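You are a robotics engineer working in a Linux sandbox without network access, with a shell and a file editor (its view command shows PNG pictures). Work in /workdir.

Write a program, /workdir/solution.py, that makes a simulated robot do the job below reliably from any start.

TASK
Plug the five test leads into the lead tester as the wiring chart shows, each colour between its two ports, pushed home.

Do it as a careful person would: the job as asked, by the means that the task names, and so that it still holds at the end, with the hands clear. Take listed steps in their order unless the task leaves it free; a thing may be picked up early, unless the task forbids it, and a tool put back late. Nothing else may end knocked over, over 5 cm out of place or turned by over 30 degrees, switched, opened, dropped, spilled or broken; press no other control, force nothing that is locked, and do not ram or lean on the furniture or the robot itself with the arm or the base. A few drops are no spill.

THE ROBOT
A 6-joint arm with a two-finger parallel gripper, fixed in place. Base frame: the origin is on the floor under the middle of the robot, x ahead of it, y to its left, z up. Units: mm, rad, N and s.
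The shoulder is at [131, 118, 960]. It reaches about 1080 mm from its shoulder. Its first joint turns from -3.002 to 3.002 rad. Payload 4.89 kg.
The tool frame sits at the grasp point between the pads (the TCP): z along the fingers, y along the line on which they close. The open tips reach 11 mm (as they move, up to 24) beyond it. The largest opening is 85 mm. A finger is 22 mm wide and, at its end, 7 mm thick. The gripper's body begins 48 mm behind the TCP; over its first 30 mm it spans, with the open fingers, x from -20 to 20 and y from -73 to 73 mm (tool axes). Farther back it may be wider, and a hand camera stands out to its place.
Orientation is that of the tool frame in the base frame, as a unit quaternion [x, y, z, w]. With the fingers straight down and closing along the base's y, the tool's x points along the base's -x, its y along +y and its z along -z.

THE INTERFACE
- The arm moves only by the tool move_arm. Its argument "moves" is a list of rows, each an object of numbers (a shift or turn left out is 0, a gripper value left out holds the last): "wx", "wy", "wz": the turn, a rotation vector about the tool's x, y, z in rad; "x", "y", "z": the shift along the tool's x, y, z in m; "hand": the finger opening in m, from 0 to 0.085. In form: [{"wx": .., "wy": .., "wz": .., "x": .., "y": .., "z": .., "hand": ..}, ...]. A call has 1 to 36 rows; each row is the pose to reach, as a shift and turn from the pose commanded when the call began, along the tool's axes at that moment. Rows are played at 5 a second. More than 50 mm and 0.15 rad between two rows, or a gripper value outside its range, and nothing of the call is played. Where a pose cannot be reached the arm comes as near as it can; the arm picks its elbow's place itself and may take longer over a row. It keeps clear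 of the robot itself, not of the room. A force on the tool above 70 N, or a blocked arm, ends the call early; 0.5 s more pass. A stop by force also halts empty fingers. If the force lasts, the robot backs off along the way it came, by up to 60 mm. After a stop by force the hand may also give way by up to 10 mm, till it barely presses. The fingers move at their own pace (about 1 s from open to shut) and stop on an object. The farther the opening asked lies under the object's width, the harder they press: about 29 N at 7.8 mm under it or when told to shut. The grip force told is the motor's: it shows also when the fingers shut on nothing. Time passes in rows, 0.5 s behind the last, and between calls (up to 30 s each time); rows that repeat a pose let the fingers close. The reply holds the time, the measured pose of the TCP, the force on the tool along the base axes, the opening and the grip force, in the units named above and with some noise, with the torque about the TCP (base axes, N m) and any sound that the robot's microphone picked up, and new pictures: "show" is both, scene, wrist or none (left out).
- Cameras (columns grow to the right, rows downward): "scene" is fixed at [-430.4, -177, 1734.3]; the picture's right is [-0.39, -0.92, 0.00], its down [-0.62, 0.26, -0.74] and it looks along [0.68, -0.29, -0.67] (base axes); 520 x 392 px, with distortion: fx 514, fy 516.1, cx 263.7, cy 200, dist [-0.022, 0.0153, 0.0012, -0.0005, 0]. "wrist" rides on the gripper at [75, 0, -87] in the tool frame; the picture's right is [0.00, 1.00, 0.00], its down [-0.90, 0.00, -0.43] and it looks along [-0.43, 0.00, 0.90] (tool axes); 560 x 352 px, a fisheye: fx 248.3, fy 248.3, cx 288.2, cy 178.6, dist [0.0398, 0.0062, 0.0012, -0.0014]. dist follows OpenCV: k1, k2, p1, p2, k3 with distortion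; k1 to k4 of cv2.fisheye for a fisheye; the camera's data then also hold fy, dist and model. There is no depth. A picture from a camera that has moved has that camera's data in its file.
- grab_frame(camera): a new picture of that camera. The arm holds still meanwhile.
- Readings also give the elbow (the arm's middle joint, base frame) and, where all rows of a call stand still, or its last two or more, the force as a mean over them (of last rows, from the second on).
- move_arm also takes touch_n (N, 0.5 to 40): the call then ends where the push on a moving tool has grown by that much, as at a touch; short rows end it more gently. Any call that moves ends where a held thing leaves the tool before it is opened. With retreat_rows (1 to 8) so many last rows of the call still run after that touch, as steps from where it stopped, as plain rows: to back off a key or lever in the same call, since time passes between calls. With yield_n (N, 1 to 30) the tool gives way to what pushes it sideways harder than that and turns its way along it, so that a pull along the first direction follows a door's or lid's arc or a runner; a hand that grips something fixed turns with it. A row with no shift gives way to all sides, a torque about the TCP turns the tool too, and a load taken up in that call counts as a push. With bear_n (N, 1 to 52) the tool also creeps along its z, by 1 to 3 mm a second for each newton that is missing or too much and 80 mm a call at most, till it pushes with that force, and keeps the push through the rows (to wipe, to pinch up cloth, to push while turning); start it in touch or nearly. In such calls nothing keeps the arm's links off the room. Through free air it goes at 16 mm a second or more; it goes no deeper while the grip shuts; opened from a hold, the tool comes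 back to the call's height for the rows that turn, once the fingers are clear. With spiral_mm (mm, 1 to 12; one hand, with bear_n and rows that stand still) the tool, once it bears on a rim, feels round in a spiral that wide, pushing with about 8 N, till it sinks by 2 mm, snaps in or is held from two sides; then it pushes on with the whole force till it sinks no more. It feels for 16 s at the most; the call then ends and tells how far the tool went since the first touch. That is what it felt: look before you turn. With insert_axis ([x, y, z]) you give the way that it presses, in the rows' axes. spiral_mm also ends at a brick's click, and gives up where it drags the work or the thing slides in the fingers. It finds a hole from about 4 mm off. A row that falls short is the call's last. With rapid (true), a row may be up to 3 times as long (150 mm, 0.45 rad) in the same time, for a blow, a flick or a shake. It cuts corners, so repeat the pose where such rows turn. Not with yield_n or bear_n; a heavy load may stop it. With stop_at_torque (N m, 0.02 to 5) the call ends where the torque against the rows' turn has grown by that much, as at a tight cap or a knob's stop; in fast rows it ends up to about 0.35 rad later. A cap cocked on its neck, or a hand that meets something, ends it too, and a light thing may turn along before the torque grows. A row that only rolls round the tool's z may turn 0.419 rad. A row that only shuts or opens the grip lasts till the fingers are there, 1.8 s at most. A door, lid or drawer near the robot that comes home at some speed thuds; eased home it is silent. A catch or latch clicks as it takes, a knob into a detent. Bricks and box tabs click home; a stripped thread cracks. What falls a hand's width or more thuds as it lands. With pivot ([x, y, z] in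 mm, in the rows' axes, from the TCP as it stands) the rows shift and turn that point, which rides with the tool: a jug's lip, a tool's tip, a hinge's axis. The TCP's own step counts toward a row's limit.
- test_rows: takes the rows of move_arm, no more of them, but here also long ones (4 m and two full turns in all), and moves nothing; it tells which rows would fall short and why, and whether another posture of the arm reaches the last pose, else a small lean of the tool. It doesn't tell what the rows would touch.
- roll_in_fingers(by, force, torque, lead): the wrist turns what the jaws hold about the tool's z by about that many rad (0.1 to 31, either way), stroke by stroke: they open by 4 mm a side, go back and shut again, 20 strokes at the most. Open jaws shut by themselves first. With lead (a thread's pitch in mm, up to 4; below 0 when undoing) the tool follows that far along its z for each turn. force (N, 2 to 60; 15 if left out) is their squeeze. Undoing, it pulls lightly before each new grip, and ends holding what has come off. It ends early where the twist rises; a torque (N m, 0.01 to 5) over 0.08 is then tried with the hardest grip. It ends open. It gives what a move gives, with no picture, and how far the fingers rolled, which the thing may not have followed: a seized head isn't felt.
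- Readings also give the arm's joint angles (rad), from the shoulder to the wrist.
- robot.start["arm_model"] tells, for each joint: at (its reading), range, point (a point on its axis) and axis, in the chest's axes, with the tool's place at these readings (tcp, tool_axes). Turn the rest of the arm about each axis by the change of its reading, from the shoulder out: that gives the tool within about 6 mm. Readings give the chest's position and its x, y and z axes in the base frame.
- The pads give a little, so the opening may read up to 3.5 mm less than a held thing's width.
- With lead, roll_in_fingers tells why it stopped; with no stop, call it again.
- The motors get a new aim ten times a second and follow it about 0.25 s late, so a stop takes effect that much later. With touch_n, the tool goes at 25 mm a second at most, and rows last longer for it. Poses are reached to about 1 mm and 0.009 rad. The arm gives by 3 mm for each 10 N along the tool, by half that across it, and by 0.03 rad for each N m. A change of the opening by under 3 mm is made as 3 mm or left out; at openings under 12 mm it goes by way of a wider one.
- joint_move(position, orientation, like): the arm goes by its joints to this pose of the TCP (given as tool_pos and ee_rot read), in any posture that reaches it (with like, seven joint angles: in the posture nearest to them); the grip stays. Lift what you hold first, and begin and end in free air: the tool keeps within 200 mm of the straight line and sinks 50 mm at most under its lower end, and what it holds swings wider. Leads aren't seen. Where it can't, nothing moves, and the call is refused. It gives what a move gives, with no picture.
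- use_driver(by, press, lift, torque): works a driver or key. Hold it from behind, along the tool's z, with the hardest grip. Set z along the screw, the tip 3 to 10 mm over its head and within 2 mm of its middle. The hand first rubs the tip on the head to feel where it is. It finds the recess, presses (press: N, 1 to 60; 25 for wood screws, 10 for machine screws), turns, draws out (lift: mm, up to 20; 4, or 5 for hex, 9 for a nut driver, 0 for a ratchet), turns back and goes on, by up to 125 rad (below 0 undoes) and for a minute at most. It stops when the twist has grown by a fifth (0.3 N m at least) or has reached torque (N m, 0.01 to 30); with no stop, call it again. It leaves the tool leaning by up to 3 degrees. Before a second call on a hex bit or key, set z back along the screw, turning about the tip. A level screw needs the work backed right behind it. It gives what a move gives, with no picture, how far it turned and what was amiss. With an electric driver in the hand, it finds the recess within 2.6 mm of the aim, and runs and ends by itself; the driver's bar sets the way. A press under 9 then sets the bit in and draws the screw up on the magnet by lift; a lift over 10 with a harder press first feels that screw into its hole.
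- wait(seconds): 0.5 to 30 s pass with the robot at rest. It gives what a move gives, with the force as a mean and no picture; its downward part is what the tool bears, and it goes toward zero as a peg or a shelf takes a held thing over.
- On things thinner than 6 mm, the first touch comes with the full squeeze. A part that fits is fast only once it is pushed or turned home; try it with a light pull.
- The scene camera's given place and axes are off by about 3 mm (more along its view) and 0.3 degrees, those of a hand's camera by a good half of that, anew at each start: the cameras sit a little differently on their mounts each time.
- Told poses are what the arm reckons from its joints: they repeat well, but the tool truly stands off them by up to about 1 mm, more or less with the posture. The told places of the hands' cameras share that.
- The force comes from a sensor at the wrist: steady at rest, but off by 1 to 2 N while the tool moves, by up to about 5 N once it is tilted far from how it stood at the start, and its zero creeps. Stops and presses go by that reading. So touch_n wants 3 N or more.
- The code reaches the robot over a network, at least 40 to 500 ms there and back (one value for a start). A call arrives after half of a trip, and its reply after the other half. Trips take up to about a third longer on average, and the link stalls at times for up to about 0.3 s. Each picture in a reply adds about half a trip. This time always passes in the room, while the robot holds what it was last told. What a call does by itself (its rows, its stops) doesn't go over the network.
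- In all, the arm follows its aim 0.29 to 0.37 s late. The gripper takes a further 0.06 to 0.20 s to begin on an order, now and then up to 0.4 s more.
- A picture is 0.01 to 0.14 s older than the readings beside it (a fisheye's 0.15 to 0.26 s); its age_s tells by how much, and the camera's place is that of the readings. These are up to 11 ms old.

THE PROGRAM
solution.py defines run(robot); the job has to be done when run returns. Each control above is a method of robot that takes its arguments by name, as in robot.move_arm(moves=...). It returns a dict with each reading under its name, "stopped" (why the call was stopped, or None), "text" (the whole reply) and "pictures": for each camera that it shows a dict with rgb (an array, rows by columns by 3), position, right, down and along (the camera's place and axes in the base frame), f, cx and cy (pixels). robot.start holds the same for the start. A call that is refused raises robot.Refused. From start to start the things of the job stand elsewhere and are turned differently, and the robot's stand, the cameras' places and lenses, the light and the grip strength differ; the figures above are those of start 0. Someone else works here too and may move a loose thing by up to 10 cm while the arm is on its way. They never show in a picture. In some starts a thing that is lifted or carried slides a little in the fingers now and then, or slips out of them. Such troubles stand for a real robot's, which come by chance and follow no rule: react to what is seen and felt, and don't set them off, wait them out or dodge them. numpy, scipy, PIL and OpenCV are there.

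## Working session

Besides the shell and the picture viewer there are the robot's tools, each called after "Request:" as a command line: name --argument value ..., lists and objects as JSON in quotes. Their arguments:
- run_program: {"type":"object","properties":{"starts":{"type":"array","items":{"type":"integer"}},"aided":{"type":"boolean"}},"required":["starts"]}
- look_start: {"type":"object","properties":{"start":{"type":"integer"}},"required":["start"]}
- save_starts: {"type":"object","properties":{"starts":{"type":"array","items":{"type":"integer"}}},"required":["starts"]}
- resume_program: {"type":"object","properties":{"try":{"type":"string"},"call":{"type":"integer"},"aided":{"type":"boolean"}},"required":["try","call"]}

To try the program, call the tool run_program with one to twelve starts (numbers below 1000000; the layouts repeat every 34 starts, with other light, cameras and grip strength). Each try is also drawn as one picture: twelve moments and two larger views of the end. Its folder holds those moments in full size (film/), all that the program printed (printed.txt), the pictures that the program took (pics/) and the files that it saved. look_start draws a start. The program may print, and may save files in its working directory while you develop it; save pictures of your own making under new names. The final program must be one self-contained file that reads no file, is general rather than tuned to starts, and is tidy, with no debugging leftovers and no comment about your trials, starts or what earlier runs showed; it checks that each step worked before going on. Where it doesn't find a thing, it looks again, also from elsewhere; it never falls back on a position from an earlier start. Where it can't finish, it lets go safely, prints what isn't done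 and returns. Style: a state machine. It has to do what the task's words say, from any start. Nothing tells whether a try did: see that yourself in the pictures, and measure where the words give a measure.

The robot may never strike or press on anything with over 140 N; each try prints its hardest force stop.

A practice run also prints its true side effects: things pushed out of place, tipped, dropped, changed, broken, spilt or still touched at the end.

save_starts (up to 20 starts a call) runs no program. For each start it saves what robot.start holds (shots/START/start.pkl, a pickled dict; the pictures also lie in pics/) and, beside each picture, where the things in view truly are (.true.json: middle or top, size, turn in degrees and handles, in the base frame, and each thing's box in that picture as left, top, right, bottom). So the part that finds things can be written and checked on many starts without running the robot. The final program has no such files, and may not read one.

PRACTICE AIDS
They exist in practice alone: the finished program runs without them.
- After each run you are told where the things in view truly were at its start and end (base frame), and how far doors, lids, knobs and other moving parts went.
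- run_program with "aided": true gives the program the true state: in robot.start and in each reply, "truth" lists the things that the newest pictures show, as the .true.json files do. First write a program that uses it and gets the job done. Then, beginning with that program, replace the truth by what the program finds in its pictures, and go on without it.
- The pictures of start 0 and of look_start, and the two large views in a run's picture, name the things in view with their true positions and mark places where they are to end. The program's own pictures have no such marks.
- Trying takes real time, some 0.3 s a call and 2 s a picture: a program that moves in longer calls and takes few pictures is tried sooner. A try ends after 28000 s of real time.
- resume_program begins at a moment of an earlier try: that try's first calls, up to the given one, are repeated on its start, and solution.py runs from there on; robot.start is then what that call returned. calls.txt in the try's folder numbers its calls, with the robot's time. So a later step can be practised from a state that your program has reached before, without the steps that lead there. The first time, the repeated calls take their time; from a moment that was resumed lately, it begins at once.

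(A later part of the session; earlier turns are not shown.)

View /workdir/tmp/a.png

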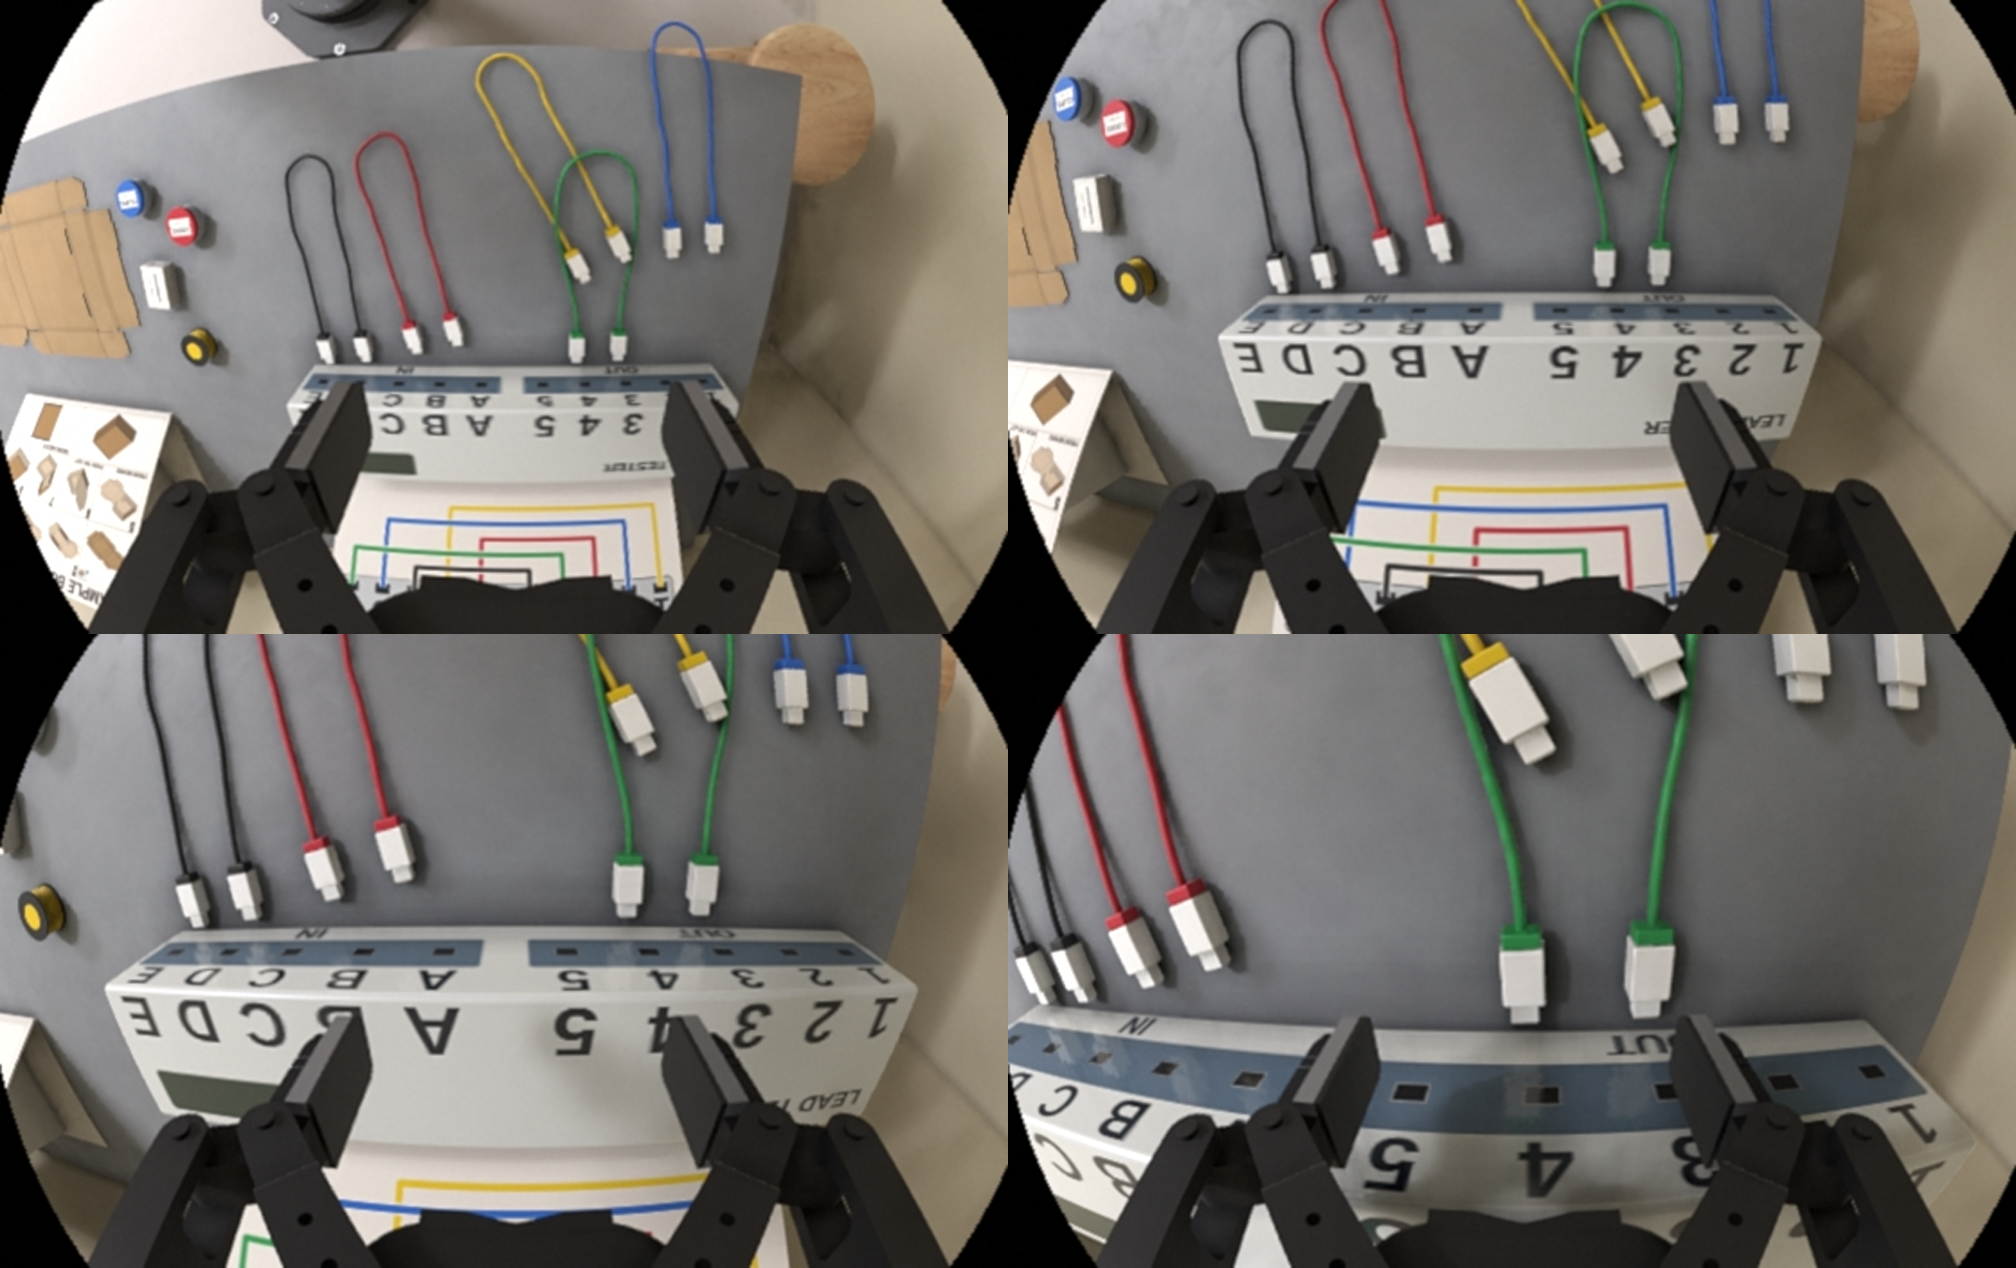

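View /workdir/tmp/b.png

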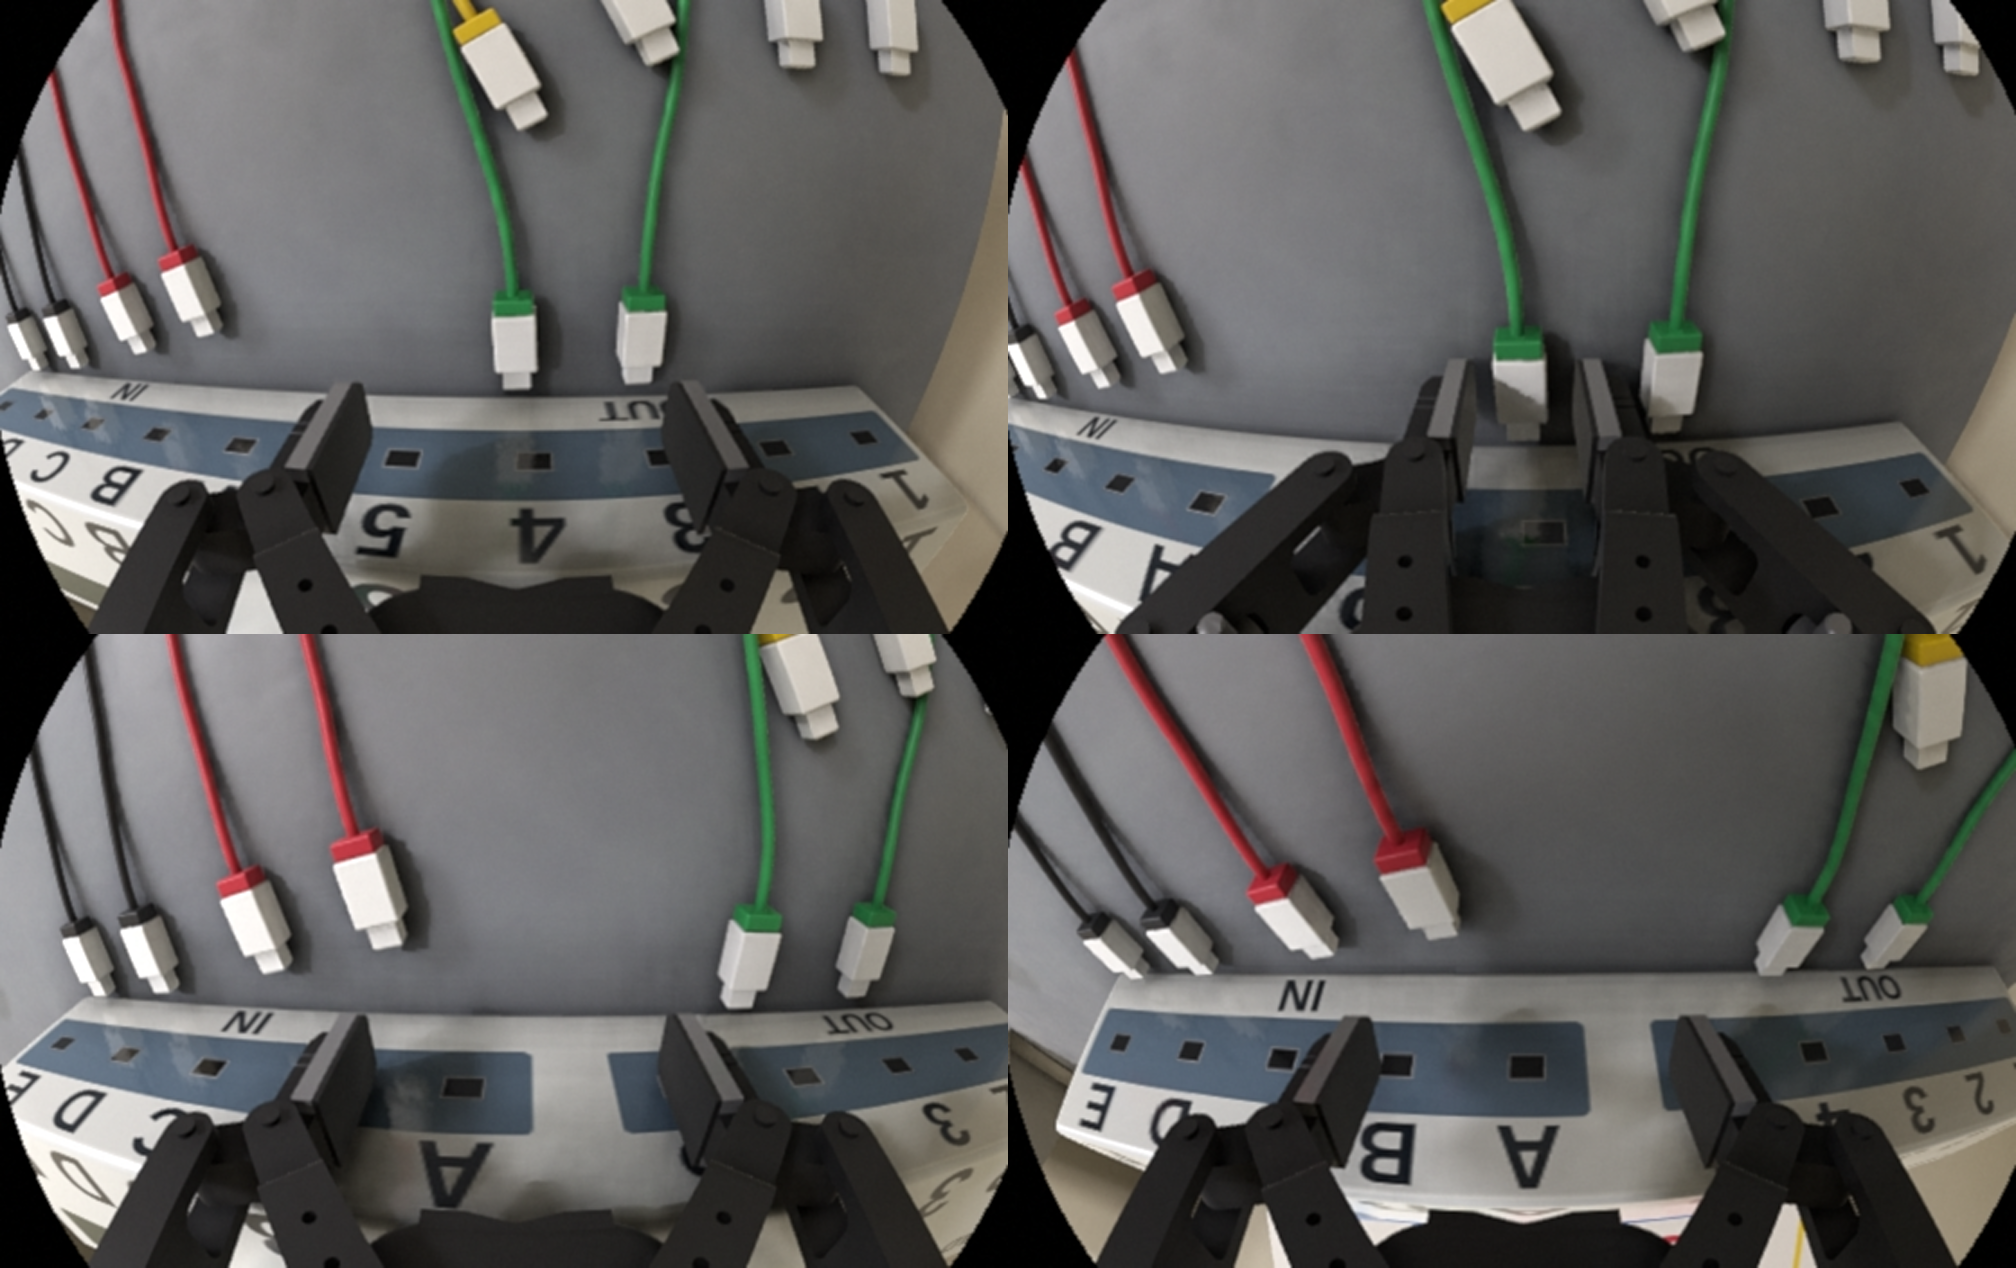

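```bash
cd /workdir; cat > tmp/cam.py <<'E'
import numpy as np, cv2, pickle, json
def axes(c): 
    A=np.array([c['right'],c['down'],c['along']],float)
    u,_,vt=np.linalg.svd(A); return u@vt
def project(c,P):
    P=np.asarray(P,float); q=(P-np.asarray(c['position']))@axes(c).T
    k=np.asarray(c['dist'])
    if c['model']=='fisheye':
        r=np.hypot(q[...,0],q[...,1]); th=np.arctan2(r,q[...,2]); t2=th*th
        s=th*(1+t2*(k[0]+t2*(k[1]+t2*(k[2]+t2*k[3]))))/np.maximum(r,1e-9)
        x,y=q[...,0]*s,q[...,1]*s
    else:
        a,b=q[...,0]/q[...,2],q[...,1]/q[...,2]; r2=a*a+b*b
        g=1+r2*(k[0]+r2*(k[1]+r2*k[4]))
        x=a*g+2*k[2]*a*b+k[3]*(r2+2*a*a); y=b*g+k[2]*(r2+2*b*b)+2*k[3]*a*b
    return np.stack([c['cx']+c['f']*x,c['cy']+c['fy']*y],-1)
def rays(c,uv):
    uv=np.asarray(uv,float); k=np.asarray(c['dist'])
    x=(uv[...,0]-c['cx'])/c['f']; y=(uv[...,1]-c['cy'])/c['fy']; rd=np.hypot(x,y); th=rd.copy()
    for _ in range(12):
        t2=th*th; th=rd/(1+t2*(k[0]+t2*(k[1]+t2*(k[2]+t2*k[3]))))
    s=np.sin(th)/np.maximum(rd,1e-9)
    return np.stack([x*s,y*s,np.cos(th)],-1)@axes(c)
def tri(obs):
    A=np.zeros((3,3));b=np.zeros(3)
    for c,uv in obs:
        d=rays(c,uv); M=np.eye(3)-np.outer(d,d); A+=M;b+=M@c['position']
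    P=np.linalg.solve(A,b)
    return P,[np.round(project(c,P)-uv,2) for c,uv in obs]
def warp(c,O,U,V,nu,nv):
    j,i=np.meshgrid(np.arange(nu),np.arange(nv))
    P=np.asarray(O)+j[...,None]*np.asarray(U)+i[...,None]*np.asarray(V)
    m=project(c,P).astype(np.float32)
    return cv2.remap(c['rgb'],m[...,0],m[...,1],cv2.INTER_CUBIC)
def save(n,im): cv2.imwrite('/workdir/tmp/'+n+'.png',im[:,:,::-1] if im.ndim==3 else im)
def load(f):
    c=json.load(open(f.replace('.png','.json'))); c['rgb']=cv2.imread(f)[:,:,::-1].copy(); c['position']=np.array(c['position']); return c
E
cd tmp; python3 - <<'E'
from cam import *
C=[pickle.load(open(f'../runs/004_start0/r{i}.pkl','rb'))['pictures']['wrist'] for i in range(7)]
f=lambda x,y:np.array([(x+.5)/1.8-.5,(y+.5)/1.8-.5])
# port 4, 5, A, 1, E
print('4',tri([(C[2],f(651,952-634)),(C[3],f(535,461)),(C[4],f(1543-1008,533)),(C[5],f(804,1076-634)),(C[6],f(1813-1008,1052-634))]))
print('5',tri([(C[2],f(567,952-634)),(C[3],f(402,459)),(C[1],f(1561-1008,312))]))
print('A',tri([(C[2],f(444,952-634)),(C[3],f(241,445)),(C[4],f(1206-1008,503)),(C[5],f(463,1087-634)),(C[6],f(1526-1008,1067-634))]))
print('B',tri([(C[2],f(364,952-634)),(C[3],f(157,435)),(C[4],f(1120-1008,484)),(C[6],f(1397-1008,1065-634))]))
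print('1',tri([(C[2],f(845,952-634)),(C[3],f(863,437)),(C[4],f(1914-1008,487))]))
print('E',tri([(C[2],f(175,953-634)),(C[5],f(63,1043-634)),(C[6],f(1120-1008,1043-634))]))
print('top front right',tri([(C[2],f(917,990-634)),(C[3],f(968,505)),(C[1],f(1820-1008,335))]))
print('top front left',tri([(C[2],f(106,988-634)),(C[6],f(1056-1008,1130-634)),(C[1],f(1219-1008,338))]))
print('bot front right',tri([(C[2],f(862,929-634)),(C[3],f(857,387)),(C[1],f(1777-1008,297))]))
E
```

```text
4 (array([ 499.04787881, -682.42035501,  777.30233357]), [array([-0.59,  0.29]), array([-0.21,  0.3 ]), array([ 0.59, -0.58]), array([-0.35, -0.05]), array([0.96, 0.08])])
5 (array([ 454.70504113, -682.68253242,  777.23431086]), [array([0.17, 0.49]), array([0.18, 0.13]), array([-0.2 , -0.39])])
A (array([ 390.96905899, -681.8876339 ,  777.74812019]), [array([ 0.32, -0.02]), array([-0.48,  0.29]), array([ 0.55, -0.66]), array([-0.08,  0.  ]), array([-0.35,  0.41])])
B (array([ 347.49453284, -681.84869938,  778.00174614]), [array([0.56, 0.12]), array([-0.02, -0.06]), array([ 0.24, -0.52]), array([-0.98,  0.71])])
1 (array([ 628.90929429, -681.20850021,  778.25903892]), [array([ 0.32, -0.12]), array([-0.25,  0.08]), array([-0.3 ,  0.07])])
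E (array([ 215.06371869, -682.29280497,  777.75701735]), [array([0.45, 0.16]), array([0.06, 0.21]), array([-0.79, -0.12])])
top front right (array([ 652.96955463, -682.80115178,  821.85411421]), [array([ 0.21, -1.49]), array([-0.6 ,  0.64]), array([0.11, 0.78])])
top front left (array([ 190.69994477, -684.20765369,  821.70757828]), [array([-0.41,  0.4 ]), array([-0.55, -0.42]), array([0.51, 0.03])])
bot front right (array([ 648.99788231, -675.47190563,  755.9449047 ]), [array([-6.41,  0.45]), array([7.97, 2.38]), array([ 0.73, -1.27])])
```

```bash
cd /workdir/tmp; python3 - <<'E'
from cam import *
C=[pickle.load(open(f'../runs/004_start0/r{i}.pkl','rb'))['pictures']['wrist'] for i in range(7)]
s=0.25
ims=[warp(C[i],[670,-682.2,830],[-s,0,0],[0,0,-s],2000,400) for i in (2,3,5,6)]
save('a',np.vstack(ims))
s=0.1
a=warp(C[4],[475,-625,752],[s,0,0],[0,-s,0],900,600)
b=warp(C[3],[475,-625,752],[s,0,0],[0,-s,0],900,600)
c=warp(C[3],[465,-530,752],[s,0,0],[0,-s,0],900,600)
d=warp(C[6],[440,-682.2,800],[-s,0,0],[0,0,-s],900,600)
save('b',np.vstack([np.hstack([a,b]),np.hstack([c,d])]))
E
```

```text
(no output)
```

View /workdir/tmp/a.png

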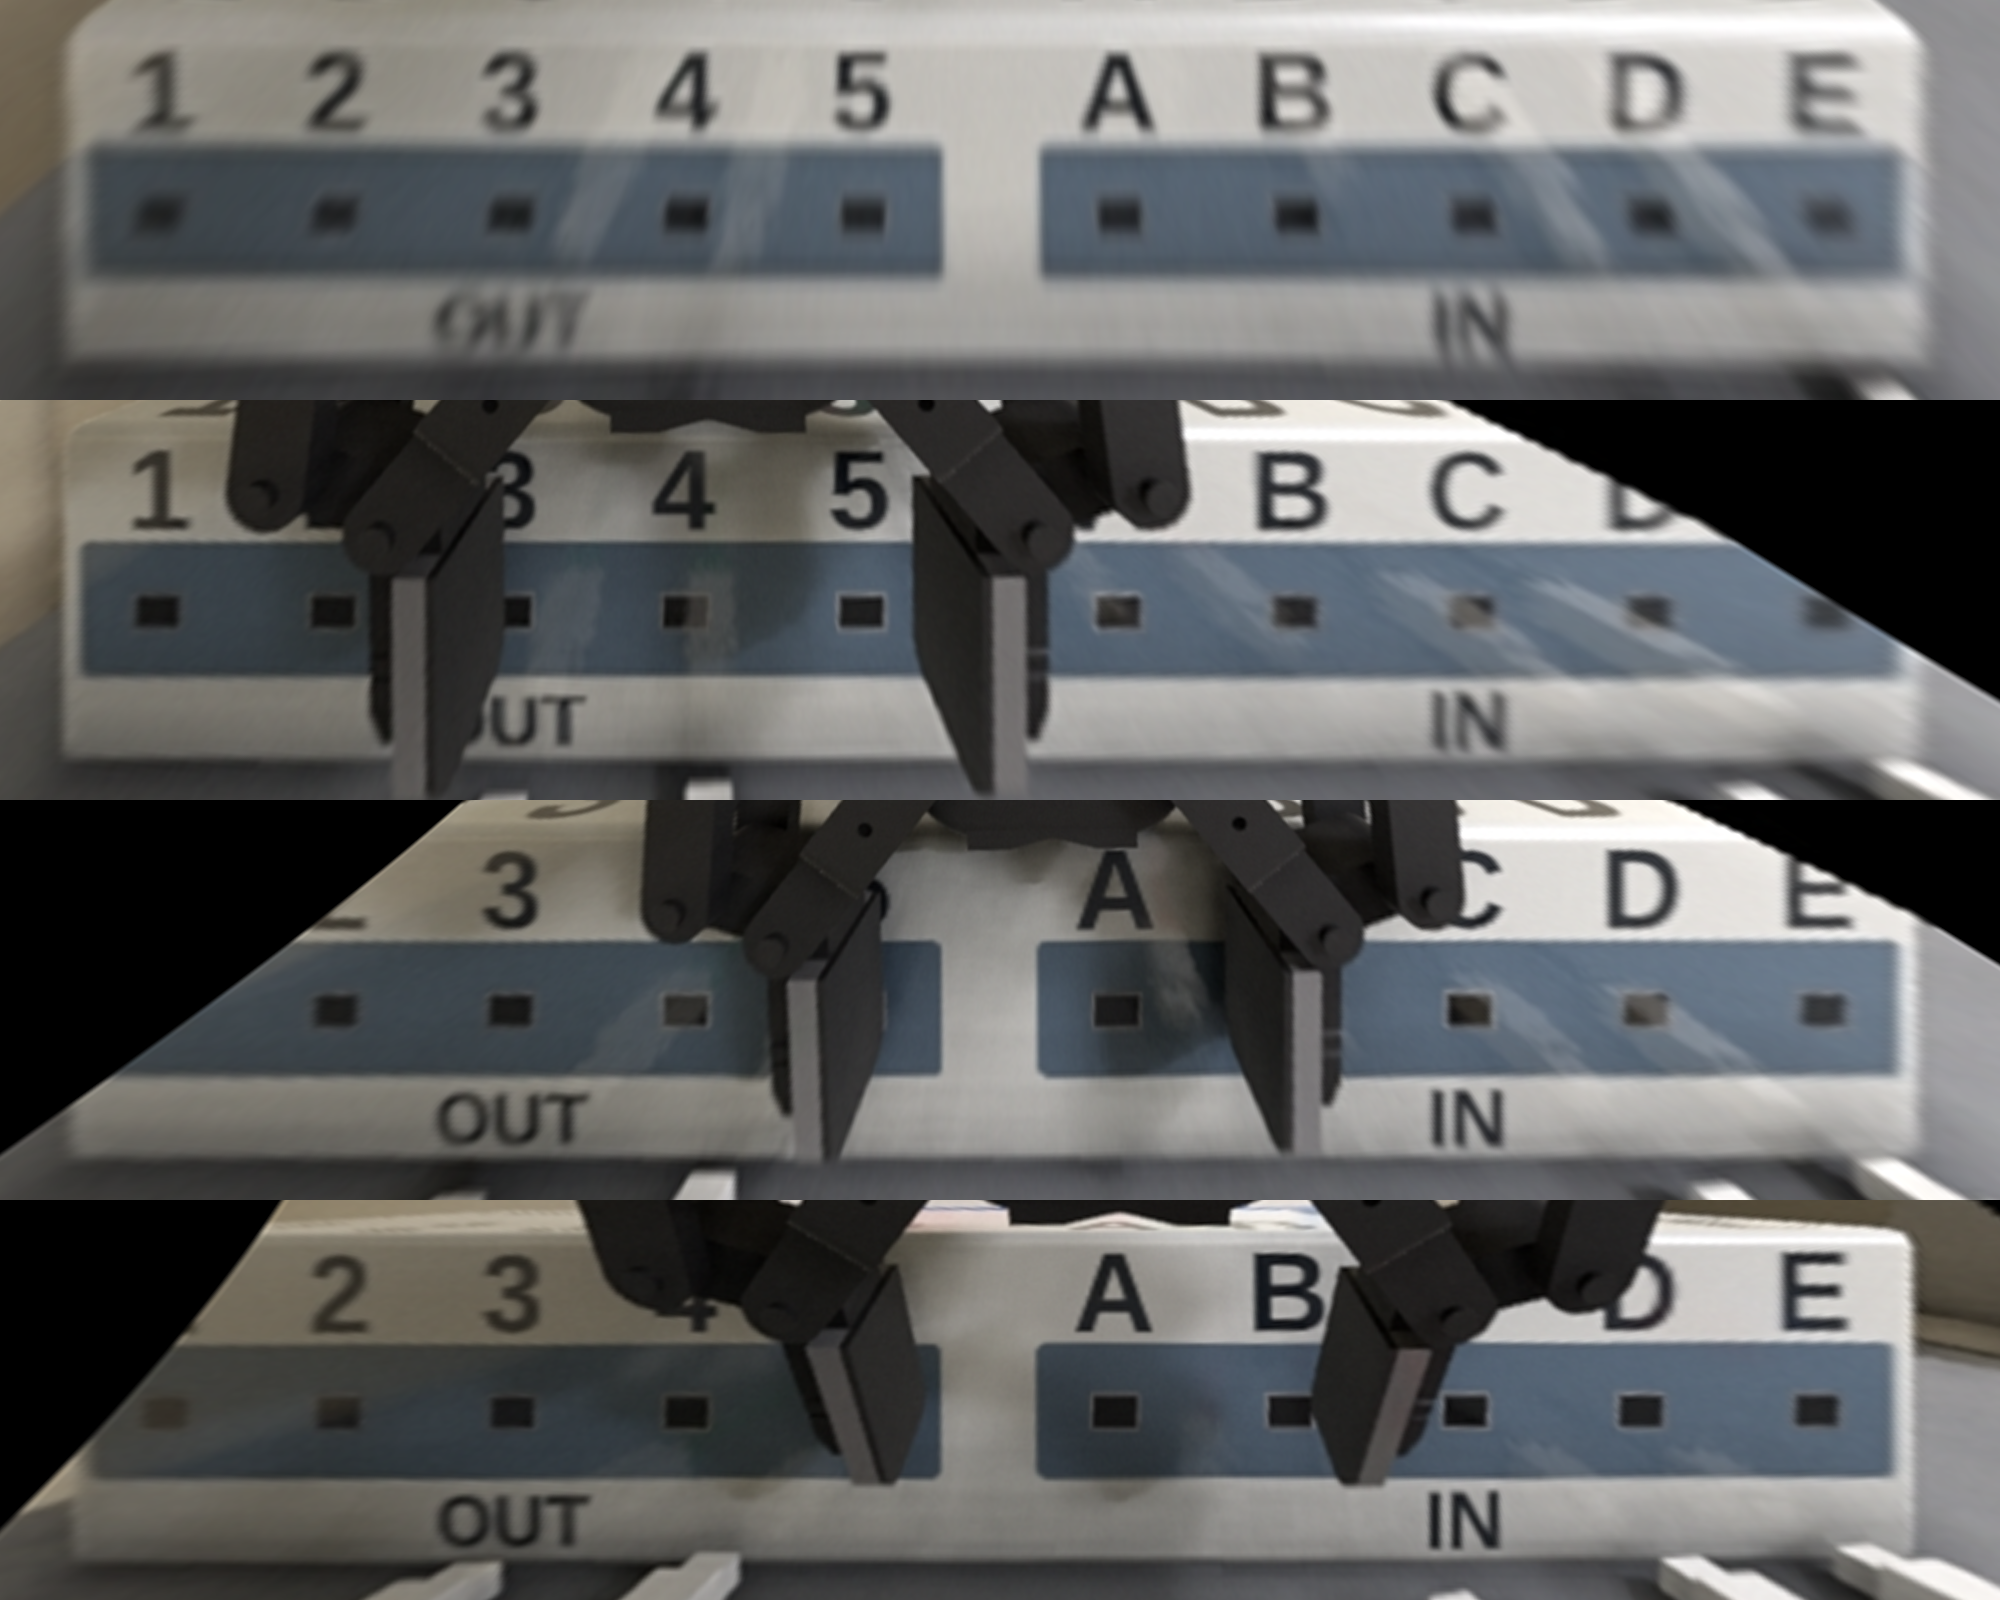

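View /workdir/tmp/b.png

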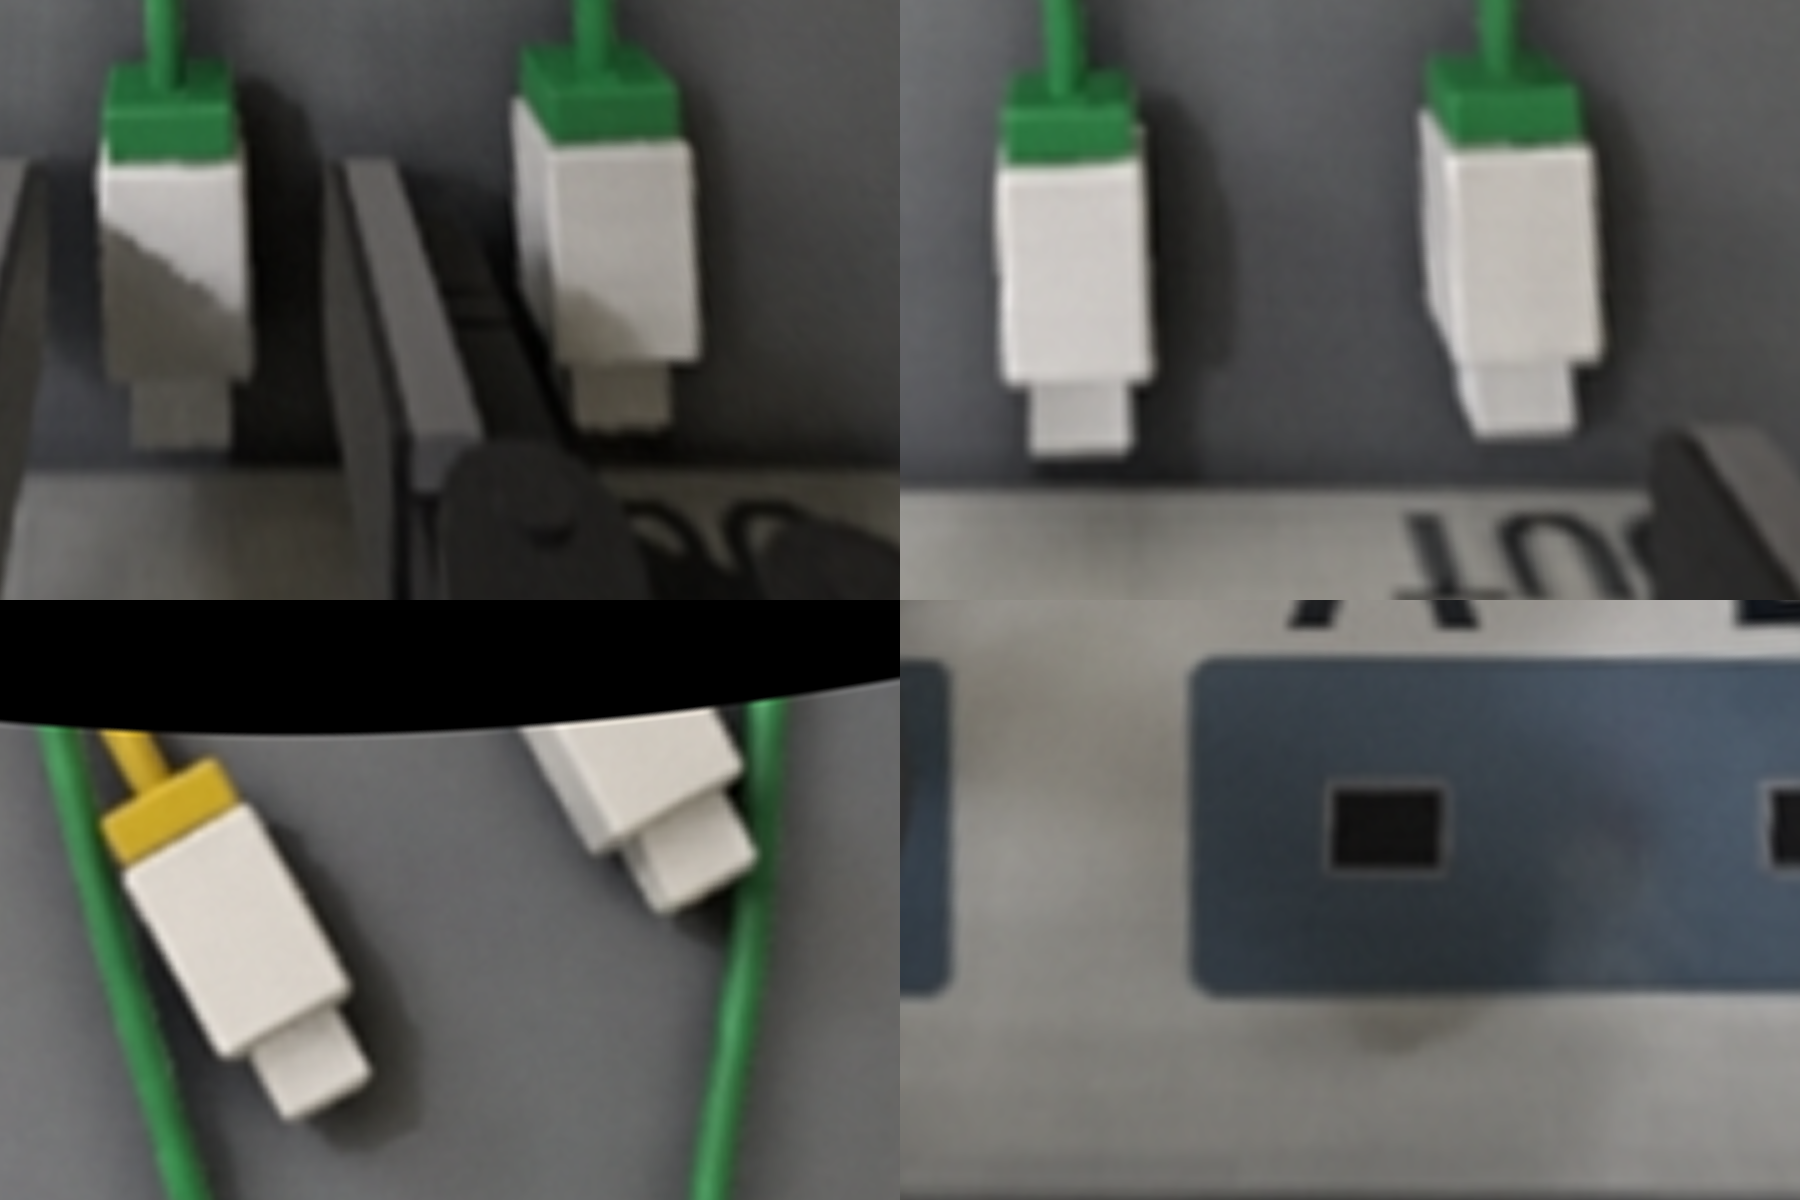

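```bash
cd /workdir; cat > tmp/lib0.py <<'E'
import numpy as np, pickle
from scipy.spatial.transform import Rotation as Rot

def tool_R(yaw, pitch=0.0):
    x=np.array([np.cos(yaw),np.sin(yaw),0]); z=np.array([0,0,-1.0]); y=np.cross(z,x)
    return np.column_stack([x,y,z])@Rot.from_rotvec([0,pitch,0]).as_matrix()

class Arm:
    def __init__(s,robot):
        s.r=robot; s.last=robot.start; s.sync(); s.n=0
    def sync(s):
        s.p=np.array(s.last['tool_pos'],float); s.R=Rot.from_quat(s.last['ee_rot']).as_matrix()
    def log(s,tag,show):
        t=s.last['text'].split('\n')
        print(tag,' | '.join(x for x in t if not x.startswith(('chest','elbow','joint'))),'STOP:',s.last['stopped'])
        if show:
            pickle.dump(s.last,open(f'r{s.n}.pkl','wb')); print('   pic',s.n); s.n+=1
    def go(s,p=None,R=None,hand=None,show=None,step=45,hold=1,**kw):
        R=s.R if R is None else R
        p=s.p if p is None else np.array(p,float)
        d=s.R.T@(p-s.p); w=Rot.from_matrix(s.R.T@R).as_rotvec()
        n=int(max(1,np.ceil(np.linalg.norm(d)/step),np.ceil(np.linalg.norm(w)/0.14)))
        rows=[]
        for i in list(range(1,n+1))+[n]*hold:
            a=i/n
            row=dict(x=d[0]*a/1e3,y=d[1]*a/1e3,z=d[2]*a/1e3,wx=w[0]*a,wy=w[1]*a,wz=w[2]*a)
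            if hand is not None: row['hand']=hand/1e3
            rows.append(row)
        if show: kw['show']=show
        s.last=s.r.move_arm(moves=rows,**kw)
        s.p,s.R=p,R
        if s.last['stopped'] or 'bear_n' in kw or 'touch_n' in kw: s.sync()
        s.log('GO %s'%np.round(p,1),show)
        return s.last
def plugs(rep,col):
    return [t for t in rep['truth'] if t['name']==col+' lead plug']
E
cat tmp/lib0.py > solution.py; cat >> solution.py <<'E'
PU=np.array([-208,-164,-120,-76,-32,32,76,120,164,208.])
def port(i): return np.array([422.8-PU[i],-682.2,777.8])
def run(robot):
    a=Arm(robot)
    pitch=-0.26
    a.go([430,-520,1000],tool_R(np.pi/2),show='wrist',hand=30)
    for k,pi in ((0,2),(1,5)):
        ps=plugs(a.last,'red'); print(ps)
        ps=[p for p in ps if p['centre'][2]<770]
        t=max(ps,key=lambda p:p['centre'][0])
        h=np.radians(t['yaw']+90); d=np.array([np.cos(h),np.sin(h),0])
        R=tool_R(h+np.pi,pitch)
        g=np.array(t['centre'])-d*6
        L=17.0
        tcp=g-R[:,2]*L+[0,0,3]
        a.go(tcp+[0,0,40],R,show='wrist',hand=30)
        a.go(tcp,R,step=10,show='wrist',touch_n=5)
        a.go(hand=0,show='both',hold=3)
        off=a.R.T@(np.array(t['centre'])+d*18.5-a.p)
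        print('nose in tool',off)
        a.go(a.p+[0,15,45],step=15,show='both')
        R=tool_R(np.pi/2,pitch)
        P=port(pi)
        a.go(P+[0,40,10]-R@off,R,step=25,show='both')
        a.go(P+[0,5,0]-R@off,R,step=10,show='wrist',hold=2)
        print(plugs(a.last,'red'))
        for j in range(10):
            a.go(a.p+[0,-2,0],show='wrist' if j%3==0 else None,hold=3)
            if abs(a.last['force'][1])>25: break
        a.go(show='both')
        print(plugs(a.last,'red'))
        a.go(hand=28,hold=3,show='wrist')
        a.go(a.p+[0,10,50],step=15,show='both')
        a.go([430,-560,980],tool_R(np.pi/2),show='both')
        print(plugs(a.last,'red'))
E
time true
```

```text
real	0m0.000s
user	0m0.000s
sys	0m0.000s
```

Request:
run_program --starts '[0]' --aided true

```text
start 0: the program ran to its end; ended at 83 s after 39 calls; force stops 0; side effects: none; picture: runs/005_start0/film.png
truly, at the start (base frame, mm): yellow test lead middle [453.0, -448.0, 743.0]; yellow lead plug middle [531.0, -541.0, 746.0], turned -151.0 degrees; yellow lead plug middle [491.0, -563.0, 746.0], turned -151.0 degrees; blue test lead middle [591.0, -413.0, 743.0]; blue lead plug middle [632.0, -527.0, 746.0], turned -171.0 degrees; blue lead plug middle [586.0, -534.0, 746.0], turned -171.0 degrees; red test lead middle [315.0, -522.0, 743.0]; red lead plug middle [363.0, -634.0, 746.0], turned -168.0 degrees; red lead plug middle [318.0, -644.0, 746.0], turned -168.0 degrees; green test lead middle [510.0, -537.0, 745.0]; green lead plug middle [541.0, -653.0, 746.0], turned -177.0 degrees; green lead plug middle [495.0, -655.0, 746.0], turned -177.0 degrees; black test lead middle [226.0, -538.0, 743.0]; black lead plug middle [259.0, -655.0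, 746.0], turned -175.0 degrees; black lead plug middle [213.0, -659.0, 746.0], turned -175.0 degrees
truly, at the end (base frame, mm): yellow test lead middle [453.0, -448.0, 743.0]; yellow lead plug middle [531.0, -541.0, 746.0], turned -151.0 degrees; yellow lead plug middle [491.0, -564.0, 746.0], turned -151.0 degrees; blue test lead middle [591.0, -413.0, 743.0]; blue lead plug middle [632.0, -527.0, 746.0], turned -171.0 degrees; blue lead plug middle [586.0, -534.0, 746.0], turned -171.0 degrees; red test lead middle [377.0, -541.0, 750.0]; red lead plug middle [393.0, -670.0, 779.0], turned -179.0 degrees; red lead plug middle [319.0, -643.0, 746.0], turned 165.0 degrees; green test lead middle [510.0, -537.0, 745.0]; green lead plug middle [541.0, -653.0, 746.0], turned -177.0 degrees; green lead plug middle [495.0, -655.0, 746.0], turned -177.0 degrees; black test lead middle [226.0, -538.0, 743.0]; black lead plug middle [259.0, -655.0, 746.0], turned -175.0 degrees; black lead plug middle [213.0, -659.0, 746.0], turned -175.0 degrees; wiring chart middle [416.0, -913.0, 873.0], turned 180.0 degrees
, -0.087, 0.088] | force: [1.7, 20.4, 4.1] | mean force: [1.63, 20.37, 4.19] | torque: [0.17, 0.21, -0.09] | gripper_width: 14.9 | gripper_force: 28.7 STOP: None
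   pic 22
GO [ 391.4 -663.3  797. ] t: 70.8 | tool_pos: [392.1, -656.8, 797.5] | ee_rot: [0.699, 0.705, -0.087, 0.087] | force: [1.3, 22.5, 4.3] | mean force: [1.61, 23.17, 4.54] | torque: [0.2, 0.19, -0.08] | gripper_width: 14.9 | gripper_force: 28.6 STOP: None
GO [ 391.4 -665.3  797. ] t: 72.5 | tool_pos: [392.0, -658.5, 797.4] | ee_rot: [0.699, 0.705, -0.085, 0.086] | force: [1.8, 24.3, 4.1] | mean force: [0.75, 26.52, 4.94] | torque: [0.34, 0.21, -0.08] | gripper_width: 14.9 | gripper_force: 29.1 STOP: None
GO [ 391.4 -667.3  797. ] t: 74.2 | tool_pos: [392.0, -659.5, 797.0] | ee_rot: [0.7, 0.704, -0.085, 0.085] | force: [0.4, 25.7, 4.9] | mean force: [0.78, 26.86, 5.52] | torque: [0.37, 0.06, -0.09] | gripper_width: 14.9 | gripper_force: 29.0 STOP: None
   pic 23
GO [ 391.4 -667.3  797. ] t: 75.7 | tool_pos: [392.0, -659.9, 796.8] | ee_rot: [0.7, 0.704, -0.085, 0.085] | force: [1.9, 24.0, 4.3] | mean force: [1.11, 24.99, 4.99] | torque: [0.39, 0.3, -0.03] | gripper_width: 14.9 | gripper_force: 29.2 STOP: None
   pic 24
[{'name': 'red lead plug', 'centre': [393.0, -670.0, 778.0], 'size': [15.0, 12.0, 37.0], 'yaw': -179.0, 'tilt': 96, 'foot_top_z': [771.0, 786.0]}, {'name': 'red lead plug', 'centre': [319.0, -643.0, 746.0], 'size': [15.0, 12.0, 37.0], 'yaw': 165.0, 'tilt': 90, 'foot_top_z': [740.0, 752.0]}]
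GO [ 391.4 -667.3  797. ] t: 78.5 | tool_pos: [392.1, -660.3, 795.9] | ee_rot: [0.699, 0.705, -0.083, 0.083] | force: [1.0, 0.2, -0.3] | mean force: [1.13, 0.22, -0.24] | torque: [-0.03, 0.15, -0.04] | gripper_width: 28.1 | gripper_force: 0.0 STOP: None
   pic 25
GO [ 391.4 -657.3  847. ] t: 80.6 | tool_pos: [391.2, -658.4, 846.1] | ee_rot: [0.701, 0.701, -0.09, 0.091] | force: [1.2, 0.6, -0.7] | torque: [-0.1, 0.17, -0.06] | gripper_width: 28.1 | gripper_force: 0.1 STOP: None
   pic 26
GO [ 430. -560.  980.] t: 82.7 | tool_pos: [429.1, -560.9, 980.1] | ee_rot: [0.706, 0.709, 0.002, 0.0] | force: [0.4, -0.7, -1.0] | torque: [0.08, 0.05, 0.0] | gripper_width: 28.1 | gripper_force: 0.1 STOP: None
   pic 27
[{'name': 'red lead plug', 'centre': [393.0, -670.0, 779.0], 'size': [15.0, 12.0, 37.0], 'yaw': -179.0, 'tilt': 94, 'foot_top_z': [772.0, 786.0]}, {'name': 'red lead plug', 'centre': [319.0, -643.0, 746.0], 'size': [15.0, 12.0, 37.0], 'yaw': 165.0, 'tilt': 90, 'foot_top_z': [740.0, 752.0]}]
```

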